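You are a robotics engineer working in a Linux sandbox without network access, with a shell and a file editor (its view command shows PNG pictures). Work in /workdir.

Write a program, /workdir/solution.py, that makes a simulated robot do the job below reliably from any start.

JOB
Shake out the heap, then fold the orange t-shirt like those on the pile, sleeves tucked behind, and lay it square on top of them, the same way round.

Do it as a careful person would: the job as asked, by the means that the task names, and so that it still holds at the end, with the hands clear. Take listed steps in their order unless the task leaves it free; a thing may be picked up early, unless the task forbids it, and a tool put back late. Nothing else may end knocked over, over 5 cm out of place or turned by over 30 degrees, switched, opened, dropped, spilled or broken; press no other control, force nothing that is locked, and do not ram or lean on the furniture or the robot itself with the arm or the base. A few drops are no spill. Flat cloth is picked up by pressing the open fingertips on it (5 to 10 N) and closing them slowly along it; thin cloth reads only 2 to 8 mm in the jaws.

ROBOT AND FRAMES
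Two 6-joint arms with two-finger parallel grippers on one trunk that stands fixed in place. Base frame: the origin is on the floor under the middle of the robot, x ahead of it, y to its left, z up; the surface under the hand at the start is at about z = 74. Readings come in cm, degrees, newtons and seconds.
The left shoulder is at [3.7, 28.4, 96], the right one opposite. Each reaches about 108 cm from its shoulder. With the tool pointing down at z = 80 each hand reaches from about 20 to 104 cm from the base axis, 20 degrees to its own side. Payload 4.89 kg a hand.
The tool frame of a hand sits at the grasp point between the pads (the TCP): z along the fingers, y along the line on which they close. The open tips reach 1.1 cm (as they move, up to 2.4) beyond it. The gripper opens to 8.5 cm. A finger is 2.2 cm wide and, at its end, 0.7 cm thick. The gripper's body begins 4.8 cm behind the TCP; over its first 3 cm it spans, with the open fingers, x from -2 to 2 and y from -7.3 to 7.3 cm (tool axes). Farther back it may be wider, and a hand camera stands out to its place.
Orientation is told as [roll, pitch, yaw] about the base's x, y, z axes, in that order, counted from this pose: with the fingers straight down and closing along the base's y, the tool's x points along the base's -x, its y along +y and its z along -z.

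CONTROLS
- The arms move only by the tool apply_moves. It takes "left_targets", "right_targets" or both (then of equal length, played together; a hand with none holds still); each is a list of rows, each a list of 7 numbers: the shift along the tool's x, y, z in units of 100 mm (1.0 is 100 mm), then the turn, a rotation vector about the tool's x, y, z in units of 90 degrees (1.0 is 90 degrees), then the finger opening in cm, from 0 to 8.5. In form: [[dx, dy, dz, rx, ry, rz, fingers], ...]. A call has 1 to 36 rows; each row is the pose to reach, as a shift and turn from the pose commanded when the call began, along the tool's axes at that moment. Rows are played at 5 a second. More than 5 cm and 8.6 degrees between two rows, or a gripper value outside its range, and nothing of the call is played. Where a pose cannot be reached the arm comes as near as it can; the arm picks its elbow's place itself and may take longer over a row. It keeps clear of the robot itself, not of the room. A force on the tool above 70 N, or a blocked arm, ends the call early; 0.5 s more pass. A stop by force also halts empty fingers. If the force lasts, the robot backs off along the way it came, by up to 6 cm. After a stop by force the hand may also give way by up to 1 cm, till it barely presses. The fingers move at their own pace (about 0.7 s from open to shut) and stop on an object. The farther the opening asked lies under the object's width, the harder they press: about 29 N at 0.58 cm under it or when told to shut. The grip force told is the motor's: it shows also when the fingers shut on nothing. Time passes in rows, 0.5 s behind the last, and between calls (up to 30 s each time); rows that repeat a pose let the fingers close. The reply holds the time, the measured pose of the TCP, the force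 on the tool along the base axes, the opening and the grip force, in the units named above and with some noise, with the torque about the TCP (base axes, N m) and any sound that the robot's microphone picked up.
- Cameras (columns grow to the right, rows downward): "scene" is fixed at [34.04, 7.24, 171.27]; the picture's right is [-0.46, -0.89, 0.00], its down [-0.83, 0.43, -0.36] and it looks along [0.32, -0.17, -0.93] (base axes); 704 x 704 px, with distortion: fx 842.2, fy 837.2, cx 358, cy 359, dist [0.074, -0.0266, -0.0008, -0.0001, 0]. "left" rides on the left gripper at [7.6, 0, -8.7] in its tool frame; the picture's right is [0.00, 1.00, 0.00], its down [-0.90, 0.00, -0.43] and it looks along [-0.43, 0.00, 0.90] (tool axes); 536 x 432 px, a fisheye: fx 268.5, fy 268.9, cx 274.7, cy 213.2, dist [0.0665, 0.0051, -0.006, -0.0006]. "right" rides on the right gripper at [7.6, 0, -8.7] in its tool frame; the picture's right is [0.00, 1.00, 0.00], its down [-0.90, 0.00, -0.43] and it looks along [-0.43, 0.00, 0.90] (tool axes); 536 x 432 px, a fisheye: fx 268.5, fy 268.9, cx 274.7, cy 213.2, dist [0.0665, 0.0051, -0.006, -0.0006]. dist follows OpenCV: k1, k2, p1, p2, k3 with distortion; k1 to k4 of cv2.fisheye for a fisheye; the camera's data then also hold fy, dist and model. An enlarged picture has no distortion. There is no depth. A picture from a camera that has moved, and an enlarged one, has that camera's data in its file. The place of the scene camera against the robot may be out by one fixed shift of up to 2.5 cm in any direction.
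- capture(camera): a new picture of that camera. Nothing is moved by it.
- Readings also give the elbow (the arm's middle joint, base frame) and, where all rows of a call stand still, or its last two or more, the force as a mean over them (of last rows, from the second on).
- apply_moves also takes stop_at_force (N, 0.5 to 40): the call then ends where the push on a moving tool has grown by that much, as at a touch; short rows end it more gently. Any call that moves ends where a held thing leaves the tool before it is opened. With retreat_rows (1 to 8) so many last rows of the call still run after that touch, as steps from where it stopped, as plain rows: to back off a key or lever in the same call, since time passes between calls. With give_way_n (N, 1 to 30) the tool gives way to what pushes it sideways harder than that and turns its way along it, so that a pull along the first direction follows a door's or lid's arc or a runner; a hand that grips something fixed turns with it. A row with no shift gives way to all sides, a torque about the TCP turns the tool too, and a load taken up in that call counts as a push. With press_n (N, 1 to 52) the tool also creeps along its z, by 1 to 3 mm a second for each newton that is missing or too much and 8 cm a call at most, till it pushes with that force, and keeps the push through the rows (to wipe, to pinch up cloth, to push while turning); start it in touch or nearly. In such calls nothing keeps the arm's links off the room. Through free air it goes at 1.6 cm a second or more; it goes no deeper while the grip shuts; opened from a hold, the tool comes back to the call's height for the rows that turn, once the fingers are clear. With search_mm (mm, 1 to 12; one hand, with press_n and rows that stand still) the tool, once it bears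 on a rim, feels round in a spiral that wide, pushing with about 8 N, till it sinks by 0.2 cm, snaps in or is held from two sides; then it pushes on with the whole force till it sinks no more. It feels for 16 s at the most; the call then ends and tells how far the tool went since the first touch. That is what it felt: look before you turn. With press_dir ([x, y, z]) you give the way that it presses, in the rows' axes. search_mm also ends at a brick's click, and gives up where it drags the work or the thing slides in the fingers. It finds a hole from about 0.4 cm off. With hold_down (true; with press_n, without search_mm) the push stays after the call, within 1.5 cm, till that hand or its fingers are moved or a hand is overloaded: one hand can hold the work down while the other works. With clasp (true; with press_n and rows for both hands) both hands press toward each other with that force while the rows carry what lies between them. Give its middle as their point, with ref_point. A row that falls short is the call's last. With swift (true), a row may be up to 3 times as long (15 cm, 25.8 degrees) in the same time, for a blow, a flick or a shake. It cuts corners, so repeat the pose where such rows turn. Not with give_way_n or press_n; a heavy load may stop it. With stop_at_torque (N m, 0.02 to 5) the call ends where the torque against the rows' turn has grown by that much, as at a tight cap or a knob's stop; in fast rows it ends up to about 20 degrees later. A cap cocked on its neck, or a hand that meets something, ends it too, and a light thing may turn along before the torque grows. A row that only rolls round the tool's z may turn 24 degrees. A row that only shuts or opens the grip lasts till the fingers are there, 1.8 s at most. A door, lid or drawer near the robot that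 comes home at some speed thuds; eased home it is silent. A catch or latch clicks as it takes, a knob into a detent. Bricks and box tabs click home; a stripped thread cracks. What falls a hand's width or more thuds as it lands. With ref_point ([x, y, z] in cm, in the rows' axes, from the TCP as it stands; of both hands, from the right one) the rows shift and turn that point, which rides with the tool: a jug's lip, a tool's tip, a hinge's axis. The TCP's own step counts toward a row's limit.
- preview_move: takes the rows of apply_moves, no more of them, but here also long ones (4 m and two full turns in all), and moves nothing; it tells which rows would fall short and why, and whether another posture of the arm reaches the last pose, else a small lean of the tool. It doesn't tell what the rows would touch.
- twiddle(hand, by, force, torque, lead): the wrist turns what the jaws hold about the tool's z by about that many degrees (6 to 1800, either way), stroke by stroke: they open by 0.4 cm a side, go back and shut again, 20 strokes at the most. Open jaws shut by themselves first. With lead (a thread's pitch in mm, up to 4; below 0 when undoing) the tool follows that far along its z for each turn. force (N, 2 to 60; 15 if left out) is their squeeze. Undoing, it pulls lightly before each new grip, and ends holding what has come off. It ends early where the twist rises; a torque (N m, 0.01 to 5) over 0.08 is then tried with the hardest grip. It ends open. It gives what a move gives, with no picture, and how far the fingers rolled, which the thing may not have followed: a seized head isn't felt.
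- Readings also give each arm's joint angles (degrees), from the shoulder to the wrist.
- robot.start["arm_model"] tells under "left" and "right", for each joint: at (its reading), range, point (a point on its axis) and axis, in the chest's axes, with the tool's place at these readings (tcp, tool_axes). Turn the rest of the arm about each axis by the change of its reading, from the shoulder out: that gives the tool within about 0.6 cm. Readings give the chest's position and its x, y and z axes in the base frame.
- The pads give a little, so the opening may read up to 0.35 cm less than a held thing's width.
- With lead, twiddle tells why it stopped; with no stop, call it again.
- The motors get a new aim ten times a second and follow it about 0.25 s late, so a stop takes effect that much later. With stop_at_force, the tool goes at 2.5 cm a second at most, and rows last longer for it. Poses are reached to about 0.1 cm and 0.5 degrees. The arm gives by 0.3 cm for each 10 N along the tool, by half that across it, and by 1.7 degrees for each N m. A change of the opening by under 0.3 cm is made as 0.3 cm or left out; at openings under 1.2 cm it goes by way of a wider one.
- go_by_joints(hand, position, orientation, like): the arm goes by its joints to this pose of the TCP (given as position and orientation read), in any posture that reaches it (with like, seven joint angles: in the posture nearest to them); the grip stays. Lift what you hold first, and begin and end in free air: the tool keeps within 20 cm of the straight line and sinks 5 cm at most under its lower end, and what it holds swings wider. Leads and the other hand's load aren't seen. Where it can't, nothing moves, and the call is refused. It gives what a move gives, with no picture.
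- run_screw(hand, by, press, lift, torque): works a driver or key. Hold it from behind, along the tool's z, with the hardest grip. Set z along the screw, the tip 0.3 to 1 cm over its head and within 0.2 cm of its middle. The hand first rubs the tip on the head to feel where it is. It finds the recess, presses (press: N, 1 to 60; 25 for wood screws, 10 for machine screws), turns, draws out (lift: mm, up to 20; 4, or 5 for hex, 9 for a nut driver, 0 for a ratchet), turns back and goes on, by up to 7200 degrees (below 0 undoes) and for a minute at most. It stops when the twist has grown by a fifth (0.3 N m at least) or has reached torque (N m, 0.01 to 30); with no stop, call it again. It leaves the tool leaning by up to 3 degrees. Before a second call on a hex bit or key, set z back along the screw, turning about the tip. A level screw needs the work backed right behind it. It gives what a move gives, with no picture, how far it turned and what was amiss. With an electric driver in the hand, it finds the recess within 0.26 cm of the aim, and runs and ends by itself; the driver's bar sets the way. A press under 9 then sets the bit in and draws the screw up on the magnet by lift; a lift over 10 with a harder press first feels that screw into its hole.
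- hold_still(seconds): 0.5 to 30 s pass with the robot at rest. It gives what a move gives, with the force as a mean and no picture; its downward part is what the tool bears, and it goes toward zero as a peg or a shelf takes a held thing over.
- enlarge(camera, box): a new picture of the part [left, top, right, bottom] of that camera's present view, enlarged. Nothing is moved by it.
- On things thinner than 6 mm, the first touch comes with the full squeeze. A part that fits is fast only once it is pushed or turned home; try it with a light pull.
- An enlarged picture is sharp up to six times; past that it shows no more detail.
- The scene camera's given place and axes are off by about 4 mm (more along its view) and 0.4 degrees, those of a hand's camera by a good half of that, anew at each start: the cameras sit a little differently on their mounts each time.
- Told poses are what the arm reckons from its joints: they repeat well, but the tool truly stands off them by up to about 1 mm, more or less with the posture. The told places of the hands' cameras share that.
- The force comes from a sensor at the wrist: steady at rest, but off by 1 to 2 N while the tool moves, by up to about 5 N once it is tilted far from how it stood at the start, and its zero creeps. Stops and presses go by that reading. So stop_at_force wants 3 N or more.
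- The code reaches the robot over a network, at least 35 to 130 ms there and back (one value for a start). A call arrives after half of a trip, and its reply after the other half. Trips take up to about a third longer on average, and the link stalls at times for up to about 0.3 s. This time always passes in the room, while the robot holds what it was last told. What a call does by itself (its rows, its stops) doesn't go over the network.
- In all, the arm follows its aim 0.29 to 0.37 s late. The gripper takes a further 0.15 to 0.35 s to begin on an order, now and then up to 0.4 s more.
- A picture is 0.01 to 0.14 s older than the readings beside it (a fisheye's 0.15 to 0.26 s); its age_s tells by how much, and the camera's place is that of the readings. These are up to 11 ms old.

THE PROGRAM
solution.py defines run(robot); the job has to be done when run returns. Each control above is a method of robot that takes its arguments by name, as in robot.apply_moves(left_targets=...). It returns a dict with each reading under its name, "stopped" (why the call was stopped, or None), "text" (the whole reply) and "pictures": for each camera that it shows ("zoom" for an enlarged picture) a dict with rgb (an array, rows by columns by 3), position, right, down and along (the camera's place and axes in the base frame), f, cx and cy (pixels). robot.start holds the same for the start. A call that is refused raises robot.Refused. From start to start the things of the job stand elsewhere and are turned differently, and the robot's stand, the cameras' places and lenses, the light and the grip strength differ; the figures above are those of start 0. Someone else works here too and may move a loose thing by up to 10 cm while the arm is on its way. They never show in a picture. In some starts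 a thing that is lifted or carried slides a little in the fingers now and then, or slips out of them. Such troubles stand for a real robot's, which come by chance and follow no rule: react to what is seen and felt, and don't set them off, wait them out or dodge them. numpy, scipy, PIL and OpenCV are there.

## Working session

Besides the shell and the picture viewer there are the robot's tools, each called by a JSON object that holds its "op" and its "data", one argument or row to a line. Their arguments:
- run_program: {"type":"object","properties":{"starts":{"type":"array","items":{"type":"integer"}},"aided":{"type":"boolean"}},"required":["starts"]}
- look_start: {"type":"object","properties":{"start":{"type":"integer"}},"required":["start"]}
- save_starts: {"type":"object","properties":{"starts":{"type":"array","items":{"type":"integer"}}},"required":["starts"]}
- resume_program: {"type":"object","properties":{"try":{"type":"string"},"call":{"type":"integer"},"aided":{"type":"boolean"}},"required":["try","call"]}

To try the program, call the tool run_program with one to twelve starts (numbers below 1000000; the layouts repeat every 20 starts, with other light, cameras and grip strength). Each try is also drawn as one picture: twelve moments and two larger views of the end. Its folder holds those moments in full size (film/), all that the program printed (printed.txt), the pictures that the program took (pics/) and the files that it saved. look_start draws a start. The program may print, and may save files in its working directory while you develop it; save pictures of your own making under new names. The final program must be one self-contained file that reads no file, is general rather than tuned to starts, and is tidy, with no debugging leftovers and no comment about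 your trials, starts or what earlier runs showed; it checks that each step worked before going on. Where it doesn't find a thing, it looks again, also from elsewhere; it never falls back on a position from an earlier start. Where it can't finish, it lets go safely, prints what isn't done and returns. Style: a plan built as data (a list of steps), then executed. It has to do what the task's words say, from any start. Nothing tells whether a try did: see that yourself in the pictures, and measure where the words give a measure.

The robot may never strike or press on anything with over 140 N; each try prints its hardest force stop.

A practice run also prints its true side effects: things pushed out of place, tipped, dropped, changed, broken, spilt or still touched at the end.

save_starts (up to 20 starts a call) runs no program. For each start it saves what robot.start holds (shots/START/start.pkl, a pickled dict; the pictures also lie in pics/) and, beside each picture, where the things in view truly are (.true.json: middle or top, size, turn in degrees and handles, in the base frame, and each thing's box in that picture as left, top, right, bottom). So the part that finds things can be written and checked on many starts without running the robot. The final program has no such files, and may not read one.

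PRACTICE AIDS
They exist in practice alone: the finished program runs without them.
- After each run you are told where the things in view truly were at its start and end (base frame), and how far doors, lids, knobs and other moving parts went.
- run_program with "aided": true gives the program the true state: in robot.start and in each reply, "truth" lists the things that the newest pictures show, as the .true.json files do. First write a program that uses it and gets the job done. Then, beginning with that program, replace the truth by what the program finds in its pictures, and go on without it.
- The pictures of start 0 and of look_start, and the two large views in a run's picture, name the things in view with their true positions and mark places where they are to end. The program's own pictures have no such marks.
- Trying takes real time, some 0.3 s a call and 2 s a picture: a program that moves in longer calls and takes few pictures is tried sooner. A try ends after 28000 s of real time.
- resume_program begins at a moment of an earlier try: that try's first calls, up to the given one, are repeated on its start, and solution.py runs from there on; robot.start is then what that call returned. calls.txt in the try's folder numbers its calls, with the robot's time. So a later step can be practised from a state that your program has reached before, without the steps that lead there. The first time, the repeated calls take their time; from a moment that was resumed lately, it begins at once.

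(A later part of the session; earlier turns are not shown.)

```bash
cd /workdir; cat dev/src/d_job.py
```

```text
# ---------------------------------------------------------------- the job

TOLERANCE, STICKING_OUT = 2.5, 1.5
MEASURING_ERROR = 0.6
ROUNDED_EDGES = 1.02  # by this factor the pile is larger than it looks
SLIDE_PAST = 1.7  # the shirt goes so far past its place, so that the last fold can be pinched on top of the pile


@dataclass
class Hold:
    """Where a hand's shut fingers stand on the shirt, and from which bearing and how far they gather the cloth."""
    across: float
    up: float
    side: float
    opening: float
    sweep: float = 3.8

    def out(self, frame):
        return toward(frame.heading + self.side)


def as_ways(stations):
    return {h: [station[h] for station in stations] for h in stations[0]}


class Job:
    """What is known of the table, the pile and the shirt, and the steps that work on them."""

    def __init__(self, robot):
        self.robot, self.room = robot, Room()
        self.arms = Arms(robot, self.room)
        self.clutter = self.pile = self.pile_picture = self.stack = None
        self.width = self.length = None
        self.shirt = self.neck = self.fold_depth = self.offset = None
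        self.setbacks = 0
        self.last_round = False
        self.flaws = []

    def insist(self, neat, complaint):
        """A flaw that is only untidy sets the work back as long as there is time to do it again."""
        if neat:
            return
        if not self.last_round:
            raise Setback(complaint)
        self.flaws.append(complaint)

    # ------------------------------------------------------------ looking

    def overviews(self):
        """Pictures of the whole table from both hands; more of them from another place on demand."""
        arms = self.arms
        for x, z in (42, 143), (50, 152):
            tips = {h: at((x, 18 * SIDE[h]), z) for h in HANDS}
            ways = arms.swing(tips, dict.fromkeys(HANDS, 0), WIDE_OPEN)
            arms.move({h: ways[h][:-1] + [arms.reach(h, tips[h], 0, WIDE_OPEN, (8, 0))] for h in HANDS}, settle=2)
            yield {h: self.robot.capture(camera=h)["pictures"][h] for h in HANDS}

    def enlarged(self, hand, picture, points, height):
        pixels = project(picture, np.c_[points, np.full(len(points), height)])
        last = np.subtract(picture["rgb"].shape[1::-1], 1)
        box = np.r_[np.maximum(pixels.min(0) - 18, 0), np.minimum(pixels.max(0) + 18, last)]
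        return self.robot.enlarge(camera=hand, box=box.astype(int).tolist())["pictures"]["zoom"]

    def note_pile(self, picture):
        """Take the pile's place from a picture, if it lies free there."""
        boxes = folded_shirts(top_view(picture, self.room.pile_top - 1))
        if self.pile:
            boxes = [box for box in boxes if norm(box.middle - self.pile.middle) < 14
                     and abs(box.width - self.pile.width) + abs(box.length - self.pile.length) < 5]
        if boxes:
            self.pile = max(boxes, key=lambda box: box.width * box.length)
            self.room.right = self.pile.corners[:, 1].max() + 2
            self.room.wall = self.pile.corners[:, 1].min() - 2
        return bool(boxes)

    def view_pile(self):
        """An enlarged picture of the pile from right above it."""
        arms, middle = self.arms, self.pile.middle
        arms.move({"left": [arms.reach("left", (42, 18, 135), 0, WIDE_OPEN)],
                   "right": [arms.reach("right", at(middle + (4, 7), 135), 0, WIDE_OPEN, (-8, 0))]}, settle=3)
        picture = self.robot.capture(camera="right")["pictures"]["right"]
        return self.enlarged("right", picture, middle + 1.4 * (self.pile.corners - middle), self.room.pile_top)

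    def feel_pile_top(self):
        arms = self.arms
        above = arms.reach("right", at(self.pile.middle, TABLE_TOP + 14), 0, 3.0)
        arms.move({"right": [above]})
        arms.move({"right": [above.moved((0, 0, -13))]}, 0.2, stop_at_force=3)
        self.room.pile_top = arms.pose("right").tip[2]
        arms.move({"right": [above]})

    def measure_pile(self):
        """Find the pile's outline exactly, in a picture from above it."""
        for pictures in self.overviews():
            self.note_pile(pictures["right"])
            picture = self.view_pile()
            if self.note_pile(picture):
                self.pile_picture = picture
                self.width, self.length = ROUNDED_EDGES * self.pile.width, ROUNDED_EDGES * self.pile.length
                return
        raise Setback("the pile does not lie free")

    def find_shirt(self, thickness):
        """The outline of the shirt on the free part of the table, if it lies there."""
        height = TABLE_TOP + thickness / 2
        for pictures in self.overviews():
            self.note_pile(pictures["right"])
            free = (GRID[..., 1] > self.room.right - 1) & (GRID[..., 0] > self.room.near) & ~self.clutter
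            left, right = (is_orange(top_view(pictures[h], height)) for h in HANDS)
            for rough in patches(left & grown(right, 1) & free, 100):
                view = top_view(self.enlarged("left", pictures["left"], GRID[rough], height), height)
                for cloth in patches(is_orange(view) & grown(rough, 1), 50):
                    return Outline(cloth, view)
        return None

    def look(self, thickness=0.8):
        self.shirt = self.find_shirt(thickness)
        if not self.shirt:
            raise Setback("the shirt is not to be seen on the table")

    def find_on_pile(self):
        """The outline of the shirt on the pile, told from the pile by its shade, if it lies there."""
        height = self.room.pile_top + 0.8
        view = top_view(self.view_pile(), height)
        before, after = warmth(top_view(self.pile_picture, height)), warmth(view)
        around, inside = self.pile.beyond(GRID) < 7, self.pile.beyond(GRID) < -3
        shade = np.median(before[inside]) + np.median((after - before)[around & (after < 0) & (before < 0)])
        orange = around & (after > ORANGE)
        self.stack = next((Outline(patch, view) for patch in patches(orange, 500)), None)
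        other = orange & (np.abs(after - shade) > 0.018)
        return next((Outline(patch, view) for patch in patches(grown(grown(other, -0.6), 0.6), 100)), None)

    def look_on_pile(self):
        """Follow the shirt onto the pile. Returns how far its middle lies to the left of and beyond its place."""
        earlier, self.shirt = self.shirt, self.find_on_pile()
        if not self.shirt or not self.shirt.shows_print(self.pile, 13):
            raise Setback("the shirt does not lie face up on the pile")
        self.neck = self.shirt.follow_print(earlier, self.neck, self.pile.heading)
        return self.place_on_pile().local(self.neck.point(0, -self.fold_depth / 2)) + (0, self.fold_depth / 2)

    def place_on_pile(self):
        """Where the frame of the shirt's neck belongs."""
        return self.pile.shifted(0, (self.pile.length + self.fold_depth - COLLAR_TIPS) / 2)

    # ------------------------------------------------------------ handling cloth

    def close_on(self, poses, sides=dict.fromkeys(HANDS, (0, 0)), thickness=ONE_LAYER):
        """Press the open fingertips on the cloth and shut them along it, to end in these poses.

        A hand that is given a side gathers from there alone: its other finger stands still and pins the cloth.
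        A hand that catches too little tries again, wider and harder.
        """
        arms = self.arms

        def gaping(hand, share, shift):
            pose = poses[hand]
            opening = share * min(pose.opening + wider, WIDE_OPEN)
            aside = (share * pose.opening - opening / 2) * np.asarray(sides[hand])
            return pose.moved(at(aside, opening / 2 * abs(pose.axes[2, 1])) + shift, opening)

        for wider, force, enough in (0, 7, thickness), (1.3, 9, ONE_LAYER), (2.6, 10, ONE_LAYER):
            arms.move({h: [gaping(h, 1, (0, 0, z)) for z in (3, 0)] for h in poses}, stop_at_force=20)
            if any(arms.pose(h).tip[2] > gaping(h, 1, (0, 0, 2.5)).tip[2] for h in poses):
                raise Setback("something is in the hand's way")
            shares = [1, 0.8, 0.6, 0.4, 0.2, 0, 0, 0]
            arms.play({h: [gaping(h, share, 0.08 * (-1) ** i * pose.axes[:, 0] + (0, 0, -0.25))
                           for i, share in enumerate(shares)] for h, pose in poses.items()}, press_n=force)
            poses = {h: pose for h, pose in poses.items() if not arms.holds(h, enough)}
            if not poses:
                return
            arms.move({h: [arms.pose(h).moved((0, 0, 3), 2.5)] for h in poses})
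        raise Setback("the fingers caught no cloth")

    def pinch(self, spots, opening=5.0, slack=36.0, turn_after=0.0, height=TABLE_TOP + 0.6):
        """Pinch the cloth at each hand's (point, closing bearing); a hand without one waits aside."""
        arms = self.arms
        yaws, poses = dict.fromkeys(HANDS, 0), {}
        for h, (point, closing) in spots.items():
            yaws[h], poses[h] = arms.over(h, at(point, height), closing, opening, slack, turn_after)
        goal = {h: poses[h].lifted(16).tip if h in poses else at((36, 34 * SIDE[h]), 135) for h in HANDS}
        ways = arms.swing(goal, yaws, opening)
        arms.move({h: ways[h] + [poses[h].lifted(7)] if h in poses else ways[h] for h in HANDS})
        self.close_on(poses)

    def station(self, holds, frame, height, leans=None, swept=False, most_lag=0):
        """Both hands' poses at their holds with the shirt's frame there, leaning so along y or else with level tips.

        As far as its reach demands, the left hand lags behind by swinging round the right one.
        """
        def pose(hand, point, beside=None):
            yaw = frame.heading + wrap(holds[hand].side - 45, 180) - 45
            lean = (0, leans[hand] if leans else 0)
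            return self.arms.reach(hand, at(point, height), yaw, 0.0, lean, beside, not leans)

        points = {h: frame.point(hold.across, hold.up) + swept * hold.sweep * hold.out(frame)
                  for h, hold in holds.items()}
        poses = {"right": pose("right", points["right"])}
        if "left" in holds:
            line = points["left"] - points["right"]
            options = [pose("left", points["right"] + norm(line) * toward(bearing(line) - lag), poses["right"])
                       for lag in range(0, most_lag + 1, 2)]
            poses["left"] = min(options, key=lambda option: option.strain)
        return poses

    def take_hold(self, holds, frame, height):
        """Pinch the holds through all their layers."""
        poses = {h: pose.moved(opening=holds[h].opening) for h, pose in self.station(holds, frame, height).items()}
        aside = {"left": (0, 10, 0), "right": (0, 0, 0)}
        self.arms.move({h: [pose.moved(aside[h] - 20 * pose.axes[:, 2]), pose.moved(-7 * pose.axes[:, 2])]
                        for h, pose in poses.items()})
        self.close_on(poses, {h: hold.out(frame) for h, hold in holds.items()}, SEVERAL_LAYERS)

    def landing(self, holds, frame, height, leans):
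        """The stations at which the holds are let go, and at which their sweeps end."""
        stations = [self.station(holds, frame, height, leans, swept) for swept in (False, True)]
        for pose in (pose for station in stations for pose in station.values()):
            pose.tip[2] += FINGER_WIDTH / 2 * abs(pose.axes[2, 0])
        return stations

    def shake(self, hands, depth):
        dips = [-depth, -depth, 0, 0] * 2
        self.arms.play({h: [self.arms.pose(h).moved((0, 0, dip)) for dip in dips] for h in hands}, swift=True)

    def let_go(self, ways, swept=None, step=4.8, back=()):
        """Follow these ways, open the fingers, sweep on to those poses to smooth the pinches away, and back off."""
        self.arms.move(ways, step)
        sweeps = {h: [way[-1].part_way(swept[h] if swept else way[-1], share).moved((0, 0, 0.3 * share), 4.3)
                      for share in (0.05, 0.12, 0.2, 1)] for h, way in ways.items()}
        for h, way in sweeps.items():
            way.append(way[-1].moved((0, 0, 3) - (2 if back else 8) * way[-1].axes[:, 2]))
            way += [station[h].moved(opening=4.3) for station in back]
        self.arms.move(sweeps, 4)

    def lane(self, half_width):
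        """The y along which something of this half width is laid: clear of the pile and easy to reach."""
        return max(self.room.right + half_width + 2, 0)

    def shake_by_one_end(self, hand):
        """Let the pinched shirt hang from one hand, shake it, and trail it across the table. Returns where it ends."""
        arms, room, side = self.arms, self.room, SIDE[hand]
        own, other = (room.left - 12, room.right + 12)[::side]
        start, end = np.array([room.near + 16, own]), np.array([room.near + 60, other])
        base = arms.base[hand][:2]
        end = base + unit(end - base) * min(100, norm(end - base))
        arms.move({hand: [arms.pose(hand).lifted(14), arms.reach(hand, at(start, TABLE_TOP + 92), -30 * side)]})
        self.shake([hand], 12)
        self.let_go({hand: [arms.reach(hand, at(start, TABLE_TOP + 78)),
                            arms.reach(hand, at(end, TABLE_TOP + 2.5), -40 * side)]})
        return end

    def take_two(self, spots, heading=0.0):
        """Pinch the left and the right hand's spot. Returns their distance and the yaws that face this heading."""
        across = spots[0][0] - spots[1][0]
        turn = wrap(heading + 90 - bearing(across))
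        self.pinch(dict(zip(HANDS, spots)), turn_after=turn)
        return norm(across), {h: self.arms.yaw[h] + turn for h in HANDS}

    def spread(self, spots, stretch):
        """Hang the shirt from two spots, pull it taut between them, shake it, and lay it out toward the robot."""
        arms, room = self.arms, self.room
        span, yaws = self.take_two(spots)
        start_x = min(room.far - 10, 93)
        end_x, y = (31, self.lane(39)) if span > 55 else (min(room.near + 6, 31), self.lane(31))
        hang = {h: at((start_x, y + SIDE[h] * (span / 2 - 1.5)), TABLE_TOP + 71) for h in HANDS}
        arms.move(arms.swing(hang, yaws, rise=9))
        taut = {h: [arms.pose(h).moved((0, SIDE[h] * stretch / 2, 0))] for h in HANDS}
        arms.move(taut, 0.5, stop_at_force=3)
        self.shake(HANDS, 8)
        tops = {h: arms.pose(h).moved((0, 0, -8)) for h in HANDS}
        self.let_go({h: [top] + arms.line(h, top.tip, (end_x, top.tip[1], TABLE_TOP + 1.5), 2)
                     for h, top in tops.items()})
        self.look()

    def turn_round(self, spots):
        """Turn the shirt by its hem corners: a quarter turn, a change of hands, and another quarter turn."""
        arms, room = self.arms, self.room
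        span, yaws = self.take_two(spots, -90)

        def tips(y, heading, height):
            frame = Frame(np.array([room.near + 34, y]), heading)
            return {h: at(frame.point(SIDE[h] * (span / 2 - 0.5), 0), TABLE_TOP + height) for h in HANDS}

        high, low, end = tips(-12, -65, 66), tips(max(room.right + 7, -26), -90, 26), tips(7, -81, 1.5)
< truncated 34 characters > {h: yaws[h] + 25 for h in HANDS}, rise=9))
        self.let_go({h: [arms.reach(h, low[h], yaws[h]), arms.reach(h, end[h])] for h in HANDS})
        self.look()
        self.spread([self.shirt.corner(end[h][:2] + (5 * SIDE[h], 8)) for h in ("right", "left")], 10)

    def put_down(self):
        """Lay what hangs from the hands on the free part of the table."""
        arms = self.arms
        tips = {h: arms.pose(h).tip for h in HANDS}
        holding = [h for h in HANDS if arms.holds(h) and tips[h][2] > self.room.pile_top + 9]
        if not holding:
            return
        half_span = norm(tips["left"] - tips["right"]) / 2 - 1 if len(holding) == 2 else 16

        def goal(x, height):
            return {h: at((self.room.near + x, self.lane(35) + SIDE[h] * half_span), TABLE_TOP + height) for h in HANDS}

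        yaws = {h: -90 * SIDE[h] if half_span < 15 else arms.yaw[h] for h in HANDS}
        arms.move(arms.swing(goal(55, 66), yaws, rise=8 * all(tip[2] < 110 for tip in tips.values())))
        self.let_go({h: [arms.reach(h, tip)] for h, tip in goal(18, 4).items()})

    def withdraw(self, hand, first):
        """Open one hand and take it up and to its own side, beginning with these shares of the way along x, y, z."""
        arms = self.arms
        pose = arms.pose(hand).moved(opening=max(arms.grip[hand], 4.5))
        if arms.grip[hand] < pose.opening:
            arms.play({hand: [pose] * 3})
        rest = arms.reach(hand, (50, 30 * SIDE[hand], 130))
        if norm(rest.tip - pose.tip) > 2:
            arms.move({hand: [pose.moved(first * (rest.tip - pose.tip)), rest]})

    def recover(self):
        """After a setback: lay the shirt down and free both hands, whatever stands in the way of one of them."""
        ways_out = [(0.15, 0.1, 0.4), (0, 0.5, 0.08), (0.6, 0, 0.08), (0, 0, 0.5)]
        for action, *arguments in [(self.put_down,)] + [(self.withdraw, h, first) for first in ways_out for h in HANDS]:
            try:
                action(*arguments)
            except Setback as trouble:
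                print(f"While letting go: {trouble}")

    # ------------------------------------------------------------ the steps

    def survey(self):
        """Find the pile, the table's edges and the free stretch between the pile and the other things."""
        room = self.room
        pictures = next((pictures for pictures in self.overviews() if self.note_pile(pictures["right"])), None)
        if not pictures:
            raise Setback("no pile of folded shirts is to be seen")
        views = [top_view(pictures[h], TABLE_TOP) for h in HANDS]
        room.near, room.far = table_edges(views)
        starts = [GRID[thing][:, 1].min() for thing in patches(things_on_table(views[0], room), 4)]
        room.left = min([y for y in starts if y > room.right + 55] + [room.right + 90])
        self.clutter = grown(is_orange(views[0]) & (GRID[..., 1] >= room.left), 1.5)
        self.feel_pile_top()
        self.measure_pile()

    def shake_out(self):
        """Shake the shirt by one end, wherever it lies, and then by the end that hung lowest."""
        shirt = self.find_shirt(0.8)
        if shirt:
            spot = shirt.corner(shirt.farthest_from(shirt.middle), 2.5 + 2 * (self.setbacks % 3))
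            hand, height = "left" if spot[0][1] > 0 else "right", TABLE_TOP + 0.8
        else:
            shirt = self.find_on_pile()
            if not shirt:
                raise Setback("the shirt is neither on the table nor on the pile")
            spot = shirt.corner(self.pile.point(7, 9), 0)[0], self.pile.heading + 90
            hand, height = "right", self.room.pile_top + 1.8
        self.pinch({hand: spot}, 6, height=height)
        end = self.shake_by_one_end(hand)
        self.look()
        spot = self.shirt.corner(self.shirt.farthest_from(end))
        hand = "left" if spot[0][1] > 0 else "right"
        self.pinch({hand: spot})
        self.shake_by_one_end(hand)
        self.look()
        if norm(np.ptp(self.shirt.points, axis=0)) < 50:
            raise Setback("the shirt still lies in a heap")

    def spread_by(self, points):
        self.spread([self.shirt.corner(point) for point in sorted(points, key=bearing, reverse=True)], 22)

    def spread_by_hem(self, hem):
        """Lay the shirt out from its hem corners, turned round if it would otherwise come to lie face down."""
        corners = sorted((hem.point(side * (HALF_BODY + 2), -2) for side in (1, -1)), key=bearing, reverse=True)
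        turns_over = toward(hem.heading) @ toward(bearing(corners[0] - corners[1]) - 90) < 0
        spots = [self.shirt.corner(corner) for corner in corners]
        if self.shirt.shows_print(hem) if turns_over else abs(wrap(hem.heading)) < 20:
            self.turn_round(spots)
        else:
            self.spread(spots, 10)

    def open_up(self):
        end = self.shirt.farthest_from(self.shirt.middle)
        self.spread_by([end, self.shirt.farthest_from(end)])
        if self.shirt.area < 1400:
            raise Setback("the shirt stays bunched")

    def lay_flat(self):
        """Hang the shirt from the best two points in view until it lies flat, face up and collar away."""
        for _ in range(9):
            shirt, hem = self.shirt, self.shirt.hem()
            self.neck, gap = shirt.neck()
            flat = gap < 0.7 and np.diff(shirt.extents(self.neck, 0, [-32, -42, -52])).min() > 2 * HALF_BODY - 1.2
            if flat and shirt.shows_print(self.neck, 2.2):
                return
            if hem and (abs(wrap(hem.heading)) >= 20 or flat and not shirt.shows_print(hem)):
                self.spread_by_hem(hem)
            else:
                self.spread_by(shirt.free_ends())
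        raise Setback("the shirt does not lie flat and face up")

    def find_folds(self, thickness):
        """Look at the shirt once its lower half is behind. Returns how far the fold lies below the neck."""
        self.look(thickness)
        shirt = self.shirt
        top = shirt.points[:, 0].max()
        guess = Frame(np.array([top - 1.5, self.neck.origin[1]]), 0)
        neck, gap = min((shirt.fit([COLLAR], Frame(guess.point(across, 0), 0)) for across in (-4, 0, 4)),
                        key=lambda fit: fit[1])
        depth = -np.median(shirt.extents(neck, 1, np.arange(-10, 11))[:, 0])
        self.neck, _ = shirt.fit([COLLAR, [(0, -depth), (12, -depth)]], neck)
        if abs(depth + COLLAR_TIPS - self.length) > 6 or not shirt.shows_print(neck, 4):
            raise Setback("the fold came undone")
        self.insist(gap < 0.8, "the collar does not lie flat")
        return depth

    def fold_lower_half(self):
        arms, neck = self.arms, self.neck
        depth, y = self.length - 1.7, self.lane(31)
        self.pinch({h: (neck.point(20 * SIDE[h], -depth), neck.heading) for h in HANDS}, 4.2, 0)
        ends = {h: at((37, y + 20.2 * SIDE[h]), TABLE_TOP + 1.5) for h in HANDS}
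        hang = {h: ends[h] + (depth + 8, 0, depth + 1.5) for h in HANDS}
        arms.move({h: [arms.pose(h).moved((0, 0, 10)), arms.reach(h, hang[h], arms.yaw[h] - neck.heading)]
                   for h in HANDS}, settle=2)
        ways = {h: arms.line(h, hang[h], ends[h], 4) for h in HANDS}
        self.let_go(ways, {h: way[-1].moved((-4, 0, 0)) for h, way in ways.items()}, 3.5)
        self.neck = Frame(np.array([35 + depth, y]), 0)
        self.fold_depth = self.find_folds(1.2)
        excess = self.fold_depth + COLLAR_TIPS - self.length
        self.insist(abs(excess) < 0.7 * TOLERANCE, "the fold is not at the pile's length")

    def tuck(self, hand, holds, start, end, surface, travel, height):
        """Fold the side of this hand behind, with its sleeve, while the shirt's frame goes from start to end."""
        side = SIDE[hand]
        leans = {hand: -20 * side, OTHER[hand]: 0}

        def stations(frame, shares):
            return [self.station(holds, frame.shifted(-side * inward * travel, 1.4 * inward),
                                 surface + 2 + up * (height - 2), leans, most_lag=24) for inward, up in shares]

        self.take_hold(holds, start, surface + 0.8)
        self.arms.move(as_ways(stations(start, [(0, 0), (0.3, 0.34), (0.65, 0.67), (1, 1)])), 4, settle=2)
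        last, swept = self.landing(holds, end, surface + 2, leans)
        self.let_go(as_ways(stations(end, [(1, 0.91), (0.65, 0.6), (0.3, 0.29)]) + [last]), swept, 2)

    def right_edge(self):
        """How far the shirt reaches to the right of its midline, from the fold up to the shoulder."""
        return -self.shirt.extents(self.neck, 0, np.arange(3 - self.fold_depth, -5))[:, 0]

    def tuck_right_side(self):
        half = self.width / 2
        holds = {"left": Hold(4.3 - half, -8.7, -90, 6.8), "right": Hold(2.9 - half, 3.3 - self.fold_depth, -90, 5.5)}
        self.tuck("right", holds, self.neck, self.neck.shifted(-1, 0), TABLE_TOP, 22, 26)
        self.fold_depth = self.find_folds(1.6)
        self.insist(np.abs(self.right_edge() - half).max() < TOLERANCE, "the right side is not straight")

    def slide_onto_pile(self):
        """Carry the folded side over the pile, as far as the left hand reaches; the open side trails."""
        self.measure_pile()
        top, leans = self.room.pile_top, dict.fromkeys(HANDS, -24)
        edge = self.right_edge()
        holds = {"left": Hold(6.3 - edge[:4].mean(), 5.2 - self.fold_depth, 180, 6.2),
                 "right": Hold(4.3 - edge[-4:].mean(), -6.5, -90, 5.5, 1.8)}
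        for short in range(12):
            goal = self.place_on_pile().shifted(short - SLIDE_PAST, 0)
            last, swept = self.landing(holds, goal, top + 1.9, leans)
            if not last["left"].strain and not swept["left"].strain:
                break
        self.take_hold(holds, self.neck, TABLE_TOP + 1.2)
        start = self.neck.shifted(-3, 0)
        distance = norm(goal.origin - start.origin)
        stations = [self.station(holds, start, TABLE_TOP + 4)]
        stations += [self.station(holds, goal.part_way(start, min(rest / distance, 0.8)), top + 7.5, leans, most_lag=8)
                     for rest in (27, 18, 9)]
        self.let_go(as_ways(stations + [last]), swept, 3.2, stations[:1:-1])

    def draw_into_place(self):
        """With the right hand alone, draw the folded side on until it lies along the pile's edge."""
        top, leans = self.room.pile_top, {"right": -24}
        goal = self.place_on_pile().shifted(-SLIDE_PAST, 0)
        self.offset = self.look_on_pile()
        for _ in range(2):
            if self.offset[0] < 0.2:
                break
            holds = {"right": Hold(4.3 - np.median(self.right_edge()), -1 - self.fold_depth / 2, -90, 5.5, 1.8)}
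            self.take_hold(holds, self.neck, top + 1.2)
            last, swept = self.landing(holds, goal, top + 1.9, leans)
            self.let_go(as_ways([self.station(holds, self.neck, top + 1.9), last]), swept, 1.5)
            self.offset = self.look_on_pile()
        if norm(self.offset) > 5:
            raise Setback("the shirt has not come to lie over the pile")

    def tuck_left_side(self):
        half, top = self.width / 2, self.room.pile_top
        across, up = self.offset
        start = self.place_on_pile().shifted(min(across, -1.2), up)
        fold = max(-self.fold_depth, start.local(self.pile.origin)[1])
        holds = {"left": Hold(half - 2.7, fold + 3, 90, 5.5), "right": Hold(half - 4.1, -7.6, 114, 7.2)}
        corner = self.station(holds, start, top + 8)["left"]
        if corner.strain or abs(corner.axes[2, 1]) > 0.04:
            holds["left"] = Hold(half - 2.7, fold + 3.4, 165, 4.2, 3)
        self.tuck("left", holds, start, start.shifted(0.6 - min(across, 0), -up / 2), top, 18.5, 21)
        self.look_on_pile()
        if self.shirt.box().width > self.width + 2 * TOLERANCE:
            raise Setback("the left side has not gone behind")

    def pat_flat(self):
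        """Press the air out of the folds with the open fingertips: along both sides, then over the middle."""
        pile, way = self.pile, []
        spots = [(across, up) for across in (-0.3, 0.3) for up in (0.11, 0.27, 0.43, 0.59)]
        spots += [(across, up) for across in (0.11, -0.11, 0) for up in (0.66, 0.51, 0.36)]
        for across, up in spots:
            tip = at(pile.point(across * pile.width, up * pile.length), self.room.pile_top + 1.2)
            pressed = self.arms.reach("right", tip, pile.heading, 4.0, level=True)
            way += [pressed.moved((0, 0, height)) for height in (5.8, 1.2, 0, 0, 0, 5.8)]
        self.arms.move({"right": [way[0].moved((0, 0, 6))] + way})

    def check_stack(self):
        self.look_on_pile()
        shirt, pile = self.shirt, self.pile
        box, stack = shirt.box(), self.stack.box()
        bare = grown(self.stack.mask & ~shirt.mask, -TOLERANCE / 2).any()
        over = max(stack.width - pile.width, stack.length - pile.length) > TOLERANCE
        self.insist(not bare and not over, "it does not lie square on the pile")
        misfit = max(abs(box.width - self.width), abs(box.length - self.length))
        self.insist(misfit < TOLERANCE - MEASURING_ERROR, "it has not the pile's size")
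        self.insist(box.beyond(shirt.points).max() < STICKING_OUT, "something sticks out")
        self.insist(self.stack.is_smooth(), "it is not smooth")


@dataclass
class Step:
    name: str
    action: Callable


PLAN = [
    Step("find the table and the pile", Job.survey),
    Step("shake out the heap", Job.shake_out),
    Step("pull the shirt open", Job.open_up),
    Step("lay it flat and face up", Job.lay_flat),
    Step("fold the lower half behind", Job.fold_lower_half),
    Step("tuck the right side and sleeve behind", Job.tuck_right_side),
    Step("bring the folded side over the pile", Job.slide_onto_pile),
    Step("draw it to the pile's edge", Job.draw_into_place),
    Step("tuck the left side and sleeve behind and lay the shirt down", Job.tuck_left_side),
    Step("pat it flat", Job.pat_flat),
    Step("see that it lies square on the pile", Job.check_stack),
]
RESTART_STEP = 1
MOST_SETBACKS = 12
LAST_ROUND_AFTER_S = 2000


def run(robot):
    """Work through the plan; after a setback the shirt is laid down and shaken out anew."""
    job, index = Job(robot), 0
    while index < len(PLAN):
        step = PLAN[index]
        try:
            step.action(job)
            index += 1
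        except Setback as setback:
            print(f"Could not {step.name}: {setback}")
            job.setbacks += 1
            job.recover()
            if job.last_round or job.setbacks > MOST_SETBACKS:
                print("Not done: " + "; ".join(step.name for step in PLAN[index:]))
                return
            job.last_round = job.arms.state["clock"] > LAST_ROUND_AFTER_S
            index = min(index, RESTART_STEP)
    print("The shirt lies folded on the pile.")
    for flaw in job.flaws:
        print(f"Not done neatly: {flaw}")
```

```bash
cd /workdir; cat dev/src/a_base.py dev/src/c_vision.py
```

```text
"""Shake out the heaped t-shirt, fold it like those on the pile and lay it square on top of them.

The shirt is folded face up. For each fold both hands pinch it on the fold line, lift it until the part
beyond the line hangs behind the rest, and lay it down again on that part. Two pinches cannot carry the
finished packet without its folds opening, so the last side is tucked as the shirt is laid down on the pile.
Lengths are in cm and angles in degrees, in the robot's base frame.
"""
import re
from dataclasses import dataclass
from typing import Callable

import cv2
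import numpy as np
from scipy import ndimage
from scipy.optimize import least_squares
from scipy.spatial.transform import Rotation

HANDS = ("left", "right")
SIDE = {"left": 1, "right": -1}
OTHER = {"left": "right", "right": "left"}
TOOL_DOWN = np.diag([-1.0, 1.0, -1.0])
WIDE_OPEN, FINGER_WIDTH = 8.5, 2.2
ONE_LAYER, SEVERAL_LAYERS = 0.11, 0.2
TABLE_TOP = 74.0


class Setback(Exception):
    """A step did not have its effect."""


# ---------------------------------------------------------------- geometry

def norm(v):
    return np.linalg.norm(v, axis=-1)


def unit(v):
    return np.asarray(v) / (norm(v)[..., None] + 1e-9)


def bearing(v):
    return float(np.degrees(np.arctan2(v[1], v[0])))


def toward(angle):
    return np.array([np.cos(np.radians(angle)), np.sin(np.radians(angle))])


def wrap(angle, period=360.0):
    return (angle + period / 2) % period - period / 2


def at(xy, z):
    return np.array([xy[0], xy[1], z], float)


@dataclass
class Frame:
    """Level axes on a shirt: 'up' runs along the heading, from hem to collar, and 'across' to the left of it."""
    origin: np.ndarray
    heading: float

    @property
    def axes(self):
        return np.array([toward(self.heading + 90), toward(self.heading)])

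    def point(self, across, up):
        return self.origin + np.stack([across, up], -1) @ self.axes

    def local(self, points):
        return (points - self.origin) @ self.axes.T

    def shifted(self, across, up):
        return Frame(self.point(across, up), self.heading)

    def part_way(self, other, share):
        return Frame(self.origin + share * (other.origin - self.origin),
                     self.heading + share * (other.heading - self.heading))


@dataclass
class Box(Frame):
    """A folded shirt; the origin is the middle of its folded edge."""
    width: float
    length: float

    @property
    def middle(self):
        return self.point(0, self.length / 2)

    @property
    def corners(self):
        return self.point(np.array([1, -1, -1, 1]) * self.width / 2, np.array([0, 0, 1, 1]) * self.length)

    def beyond(self, points):
        """How far these points lie outside the box."""
        half = np.array([self.width, self.length]) / 2
        return (np.abs(self.local(points) - (0, half[1])) - half).max(-1)


@dataclass
class Room:
    """The table's edges (x), the wall behind the pile (y), and the free stretch (y) between pile and clutter."""
    near: float = 15.0
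    far: float = 110.0
    wall: float = -90.0
    right: float = -60.0
    left: float = 60.0
    pile_top: float = TABLE_TOP + 4


# ---------------------------------------------------------------- seeing

ORANGE = 0.14
CELL = 0.25
GRID = np.stack(np.meshgrid(np.arange(8, 115, CELL), np.arange(-90, 80, CELL), indexing="ij"), -1)

# The left half of a t-shirt's outline as (across, up), from the back of the neck; HEM from the middle of the hem.
HALF_BODY, COLLAR_TIPS = 23.4, 1.3
COLLAR = [(0, -0.3), (4, 0), (7.3, COLLAR_TIPS), (8.6, -0.5), (12, -1.9)]
SHOULDER = [(12, -1.9), (20, -5)]
HEM = [[(0, 0), (HALF_BODY - 2, 0)], [(HALF_BODY, 2), (HALF_BODY, 16)]]


def project(picture, points):
    """Pixels at which a picture shows these points."""
    rays = np.asarray(points, float) - picture["position"]
    x, y, z = (rays @ picture[axis] for axis in ("right", "down", "along"))
    if picture.get("model") == "fisheye":
        radius = np.hypot(x, y) + 1e-9
        angle = np.minimum(np.arctan2(radius, z), 1.4)
        scale = angle * np.polyval([*picture["dist"][::-1], 1], angle ** 2) / radius
    else:
        scale = 1 / np.maximum(z, 1e-3)
    return np.stack([picture["f"] * x * scale + picture["cx"],
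                     picture.get("fy", picture["f"]) * y * scale + picture["cy"]], -1)


def top_view(picture, height, grid=GRID):
    """The picture laid onto a level plane, one pixel per cell; black where it shows nothing."""
    pixels = project(picture, np.dstack([grid, np.full(grid.shape[:2], height)])).astype(np.float32)
    view = cv2.remap(picture["rgb"], pixels[..., 0], pixels[..., 1], cv2.INTER_LINEAR, borderMode=cv2.BORDER_REPLICATE)
    rows, columns = picture["rgb"].shape[:2]
    view[((pixels < 0) | (pixels > (columns - 1, rows - 1))).any(-1)] = 0
    return view


def warmth(view):
    """Red over blue, whatever the brightness."""
    view = cv2.GaussianBlur(view.astype(np.float32), (0, 0), 0.7)
    return (view[..., 0] - view[..., 2]) / (view.sum(-1) + 20)


def is_orange(view):
    return warmth(view) > ORANGE


def grown(mask, by):
    """A mask grown (or, below zero, shrunk) by so many cm."""
    if by < 0:
        return ~grown(~mask, -by)
    return cv2.distanceTransform((~mask).astype(np.uint8), cv2.DIST_L2, 5) <= by / CELL


def sample(image, points):
    return ndimage.map_coordinates(image, ((points - GRID[0, 0]) / CELL).T, order=1, mode="nearest")


def area(mask):
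    return mask.sum() * CELL ** 2


def patches(mask, smallest):
    """The connected parts of a mask that have at least this area, the largest first."""
    labels, _ = ndimage.label(mask)
    sizes = np.bincount(labels.ravel())[1:] * CELL ** 2
    return [labels == i + 1 for i in np.argsort(-sizes) if sizes[i] >= smallest]


def creases(view):
    """Cells of orange cloth that lie in the narrow shadow of a crease."""
    light = cv2.GaussianBlur(view[..., 0].astype(np.float32), (0, 0), 0.7)
    plain = grown(grown(is_orange(view), -2.5), 1.7)
    return plain & (light < 0.79 * ndimage.grey_closing(light, size=(11, 11)))


def table_edges(views):
    """The x of the table's near and far edge: where its blue tint begins and ends."""
    rise = 0
    for view in views:
        plain = ~grown(is_orange(view) | (view.sum(-1) == 0), 2) & (np.abs(GRID[..., 1]) < 40)
        rise = rise + (np.clip(ndimage.gaussian_filter(warmth(view), 2, order=(1, 0)), -0.01, 0.01) * plain).sum(1)
    xs = GRID[:, 0, 0]
    return xs[np.argmin(rise * (xs < 50))], xs[np.argmax(rise * (xs > 70))]


def things_on_table(view, room):
    """Cells of the table whose colour is not the table's own."""
    tint = warmth(view)
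    table = (GRID[..., 0] > room.near + 3) & (GRID[..., 0] < room.far - 12) & ~grown(view.sum(-1) == 0, 1)
    return table & (np.abs(tint - np.median(tint[table])) > 0.06)


class Outline:
    """A garment as seen from above."""

    def __init__(self, cloth, view):
        self.view, self.mask = view, ndimage.binary_fill_holes(cloth)
        self.points = GRID[self.mask]
        self.middle = self.points.mean(0)
        self.area = area(self.mask)
        self.ink = self.mask & ~is_orange(view)
        self.lettering = GRID[self.ink]
        outside, inside = (cv2.distanceTransform(m.astype(np.uint8), cv2.DIST_L2, 5) for m in (~self.mask, self.mask))
        self.distance = ndimage.gaussian_filter((outside - inside).astype(float) * CELL, 1)

    def gap(self, points):
        """How far these points lie outside the outline (below zero: inside)."""
        return sample(self.distance, points)

    def is_smooth(self):
        return area(creases(self.view) & self.mask) < 4

    def farthest_from(self, point):
        return self.points[np.argmax(norm(self.points - point))]

    def outermost(self, direction):
        return self.points[np.argmax(self.points @ direction)]

    def corner(self, near, inset=2.0):
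        """Where to pinch the corner near this point, and the bearing in which the corner points."""
        tip = self.points[np.argmin(norm(self.points - near))]
        out = unit(tip - self.points[norm(self.points - tip) < 6].mean(0))
        return tip - inset * out, bearing(out)

    def fit(self, lines, guess):
        """The frame in which these lines and their mirror images lie best on the outline, and their mean gap."""
        half = np.concatenate([np.linspace(a, b, int(2 * norm(np.subtract(a, b))), endpoint=False)
                               for line in lines for a, b in zip(line, line[1:])])
        shape = np.r_[half, half * (-1, 1)]

        def shifted(by):
            return Frame(guess.origin + by[:2], guess.heading + by[2])

        best = least_squares(lambda by: self.gap(shifted(by).point(*shape.T)), np.zeros(3), loss="soft_l1", f_scale=0.4)
        return shifted(best.x), np.abs(best.fun).mean()

    def hem(self):
        """The frame of the hem, if it lies straight with both its corners free."""
        hull = cv2.approxPolyDP(cv2.convexHull(self.points.astype(np.float32)), 1.5, True)[:, 0].astype(float)
        fits = [self.fit(HEM, Frame((a + b) / 2, bearing(a - b) - 90)) for a in hull for b in hull
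                if abs(norm(a - b) - 2 * HALF_BODY) < 9 and (self.middle - a) @ toward(bearing(a - b) - 90) > 12]
        frame, gap = min(fits, key=lambda fit: fit[1], default=(None, np.inf))
        return frame if gap < 1.0 else None

    def neck(self):
        """The frame of the neck if the shirt lies spread with its collar away from the robot, and the fit's gap."""
        guess = Frame(np.array([self.points[:, 0].max() - 1.5, self.middle[1]]), 0)
        return self.fit([COLLAR, SHOULDER, [(HALF_BODY, -30), (HALF_BODY, -50)]], guess)

    def free_ends(self):
        """Two points to hang a half-open shirt from: its far corners, or else its far tip and a tip at one side."""
        corners = [self.outermost(toward(angle)) for angle in (55, -55)]
        if self.neck()[1] < 1.25 and norm(corners[0] - corners[1]) > 33:
            return corners
        apex = self.outermost(toward(0))
        nearer, farther = sorted((self.outermost(toward(a)) for a in (115, -115)), key=lambda p: norm(p - apex))
        straight_edge = self.gap(np.linspace(apex, nearer, 30)).max() < 3 and norm(apex - nearer) > 30
        return [apex, nearer if straight_edge else farther]

    def shows_print(self, frame, within=HALF_BODY):
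        """Whether the chest print lies on top, with its middle no farther than this from the frame's midline."""
        return len(self.lettering) * CELL ** 2 > 12 and abs(np.median(frame.local(self.lettering)[:, 0])) < within

    def follow_print(self, earlier, frame, heading):
        """Where a frame of an earlier outline lies now, judged by the chest print; it faces about this heading."""
        middle = np.median(frame.local(earlier.lettering), axis=0)
        places = middle[:, None] + np.mgrid[-9:9:0.4, -8:8:0.4].reshape(2, -1)
        guess = np.r_[np.median(self.lettering, axis=0) - middle @ Frame(0, heading).axes, heading]
        for blur in 5, 2:
            then, now = (ndimage.gaussian_filter(outline.ink * 1.0, blur) for outline in (earlier, self))
            wanted = sample(then, frame.point(*places))
            guess = least_squares(lambda p: sample(now, Frame(p[:2], p[2]).point(*places)) - wanted, guess).x
        return Frame(guess[:2], guess[2])

    def extents(self, frame, axis, places):
        """Least and greatest coordinate along one axis of the frame, at these places along the other."""
        local = frame.local(self.points)
        cuts = [local[np.abs(local[:, 1 - axis] - place) < 0.4, axis] for place in places]
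        return np.array([(cut.min(), cut.max()) if len(cut) else (0, 0) for cut in cuts]) + (-CELL / 3, CELL / 3)

    def box(self):
        """The rectangle of a folded shirt that lies with its collar away from the robot."""
        frame = Frame(self.middle, wrap(cv2.minAreaRect(self.points.astype(np.float32))[2], 90))
        places = np.arange(-12, 11)
        for _ in range(2):
            sides = self.extents(frame, 0, places)
            slope, offset = np.polyfit(places, sides.mean(1), 1)
            frame = Frame(frame.point(offset, 0), frame.heading + np.degrees(np.arctan(slope)))
        ends = self.extents(frame, 1, np.arange(-10, 11))
        fold = np.median(ends[:, 0])
        return Box(frame.point(0, fold), frame.heading, np.median(np.diff(sides)), ends[:, 1].max() - fold)


def folded_shirts(view):
    """The boxes of the orange rectangles in a top view."""
    orange = ndimage.binary_fill_holes(is_orange(view))
    outlines = [Outline(grown(core, 7) & orange, view) for core in patches(grown(orange, -5), 200)]
    boxes = [(outline.box(), outline) for outline in outlines]
    return [box for box, outline in boxes if abs(outline.area / (box.width * box.length) - 0.95) < 0.06
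            and box.beyond(outline.points).max() < 3]
```

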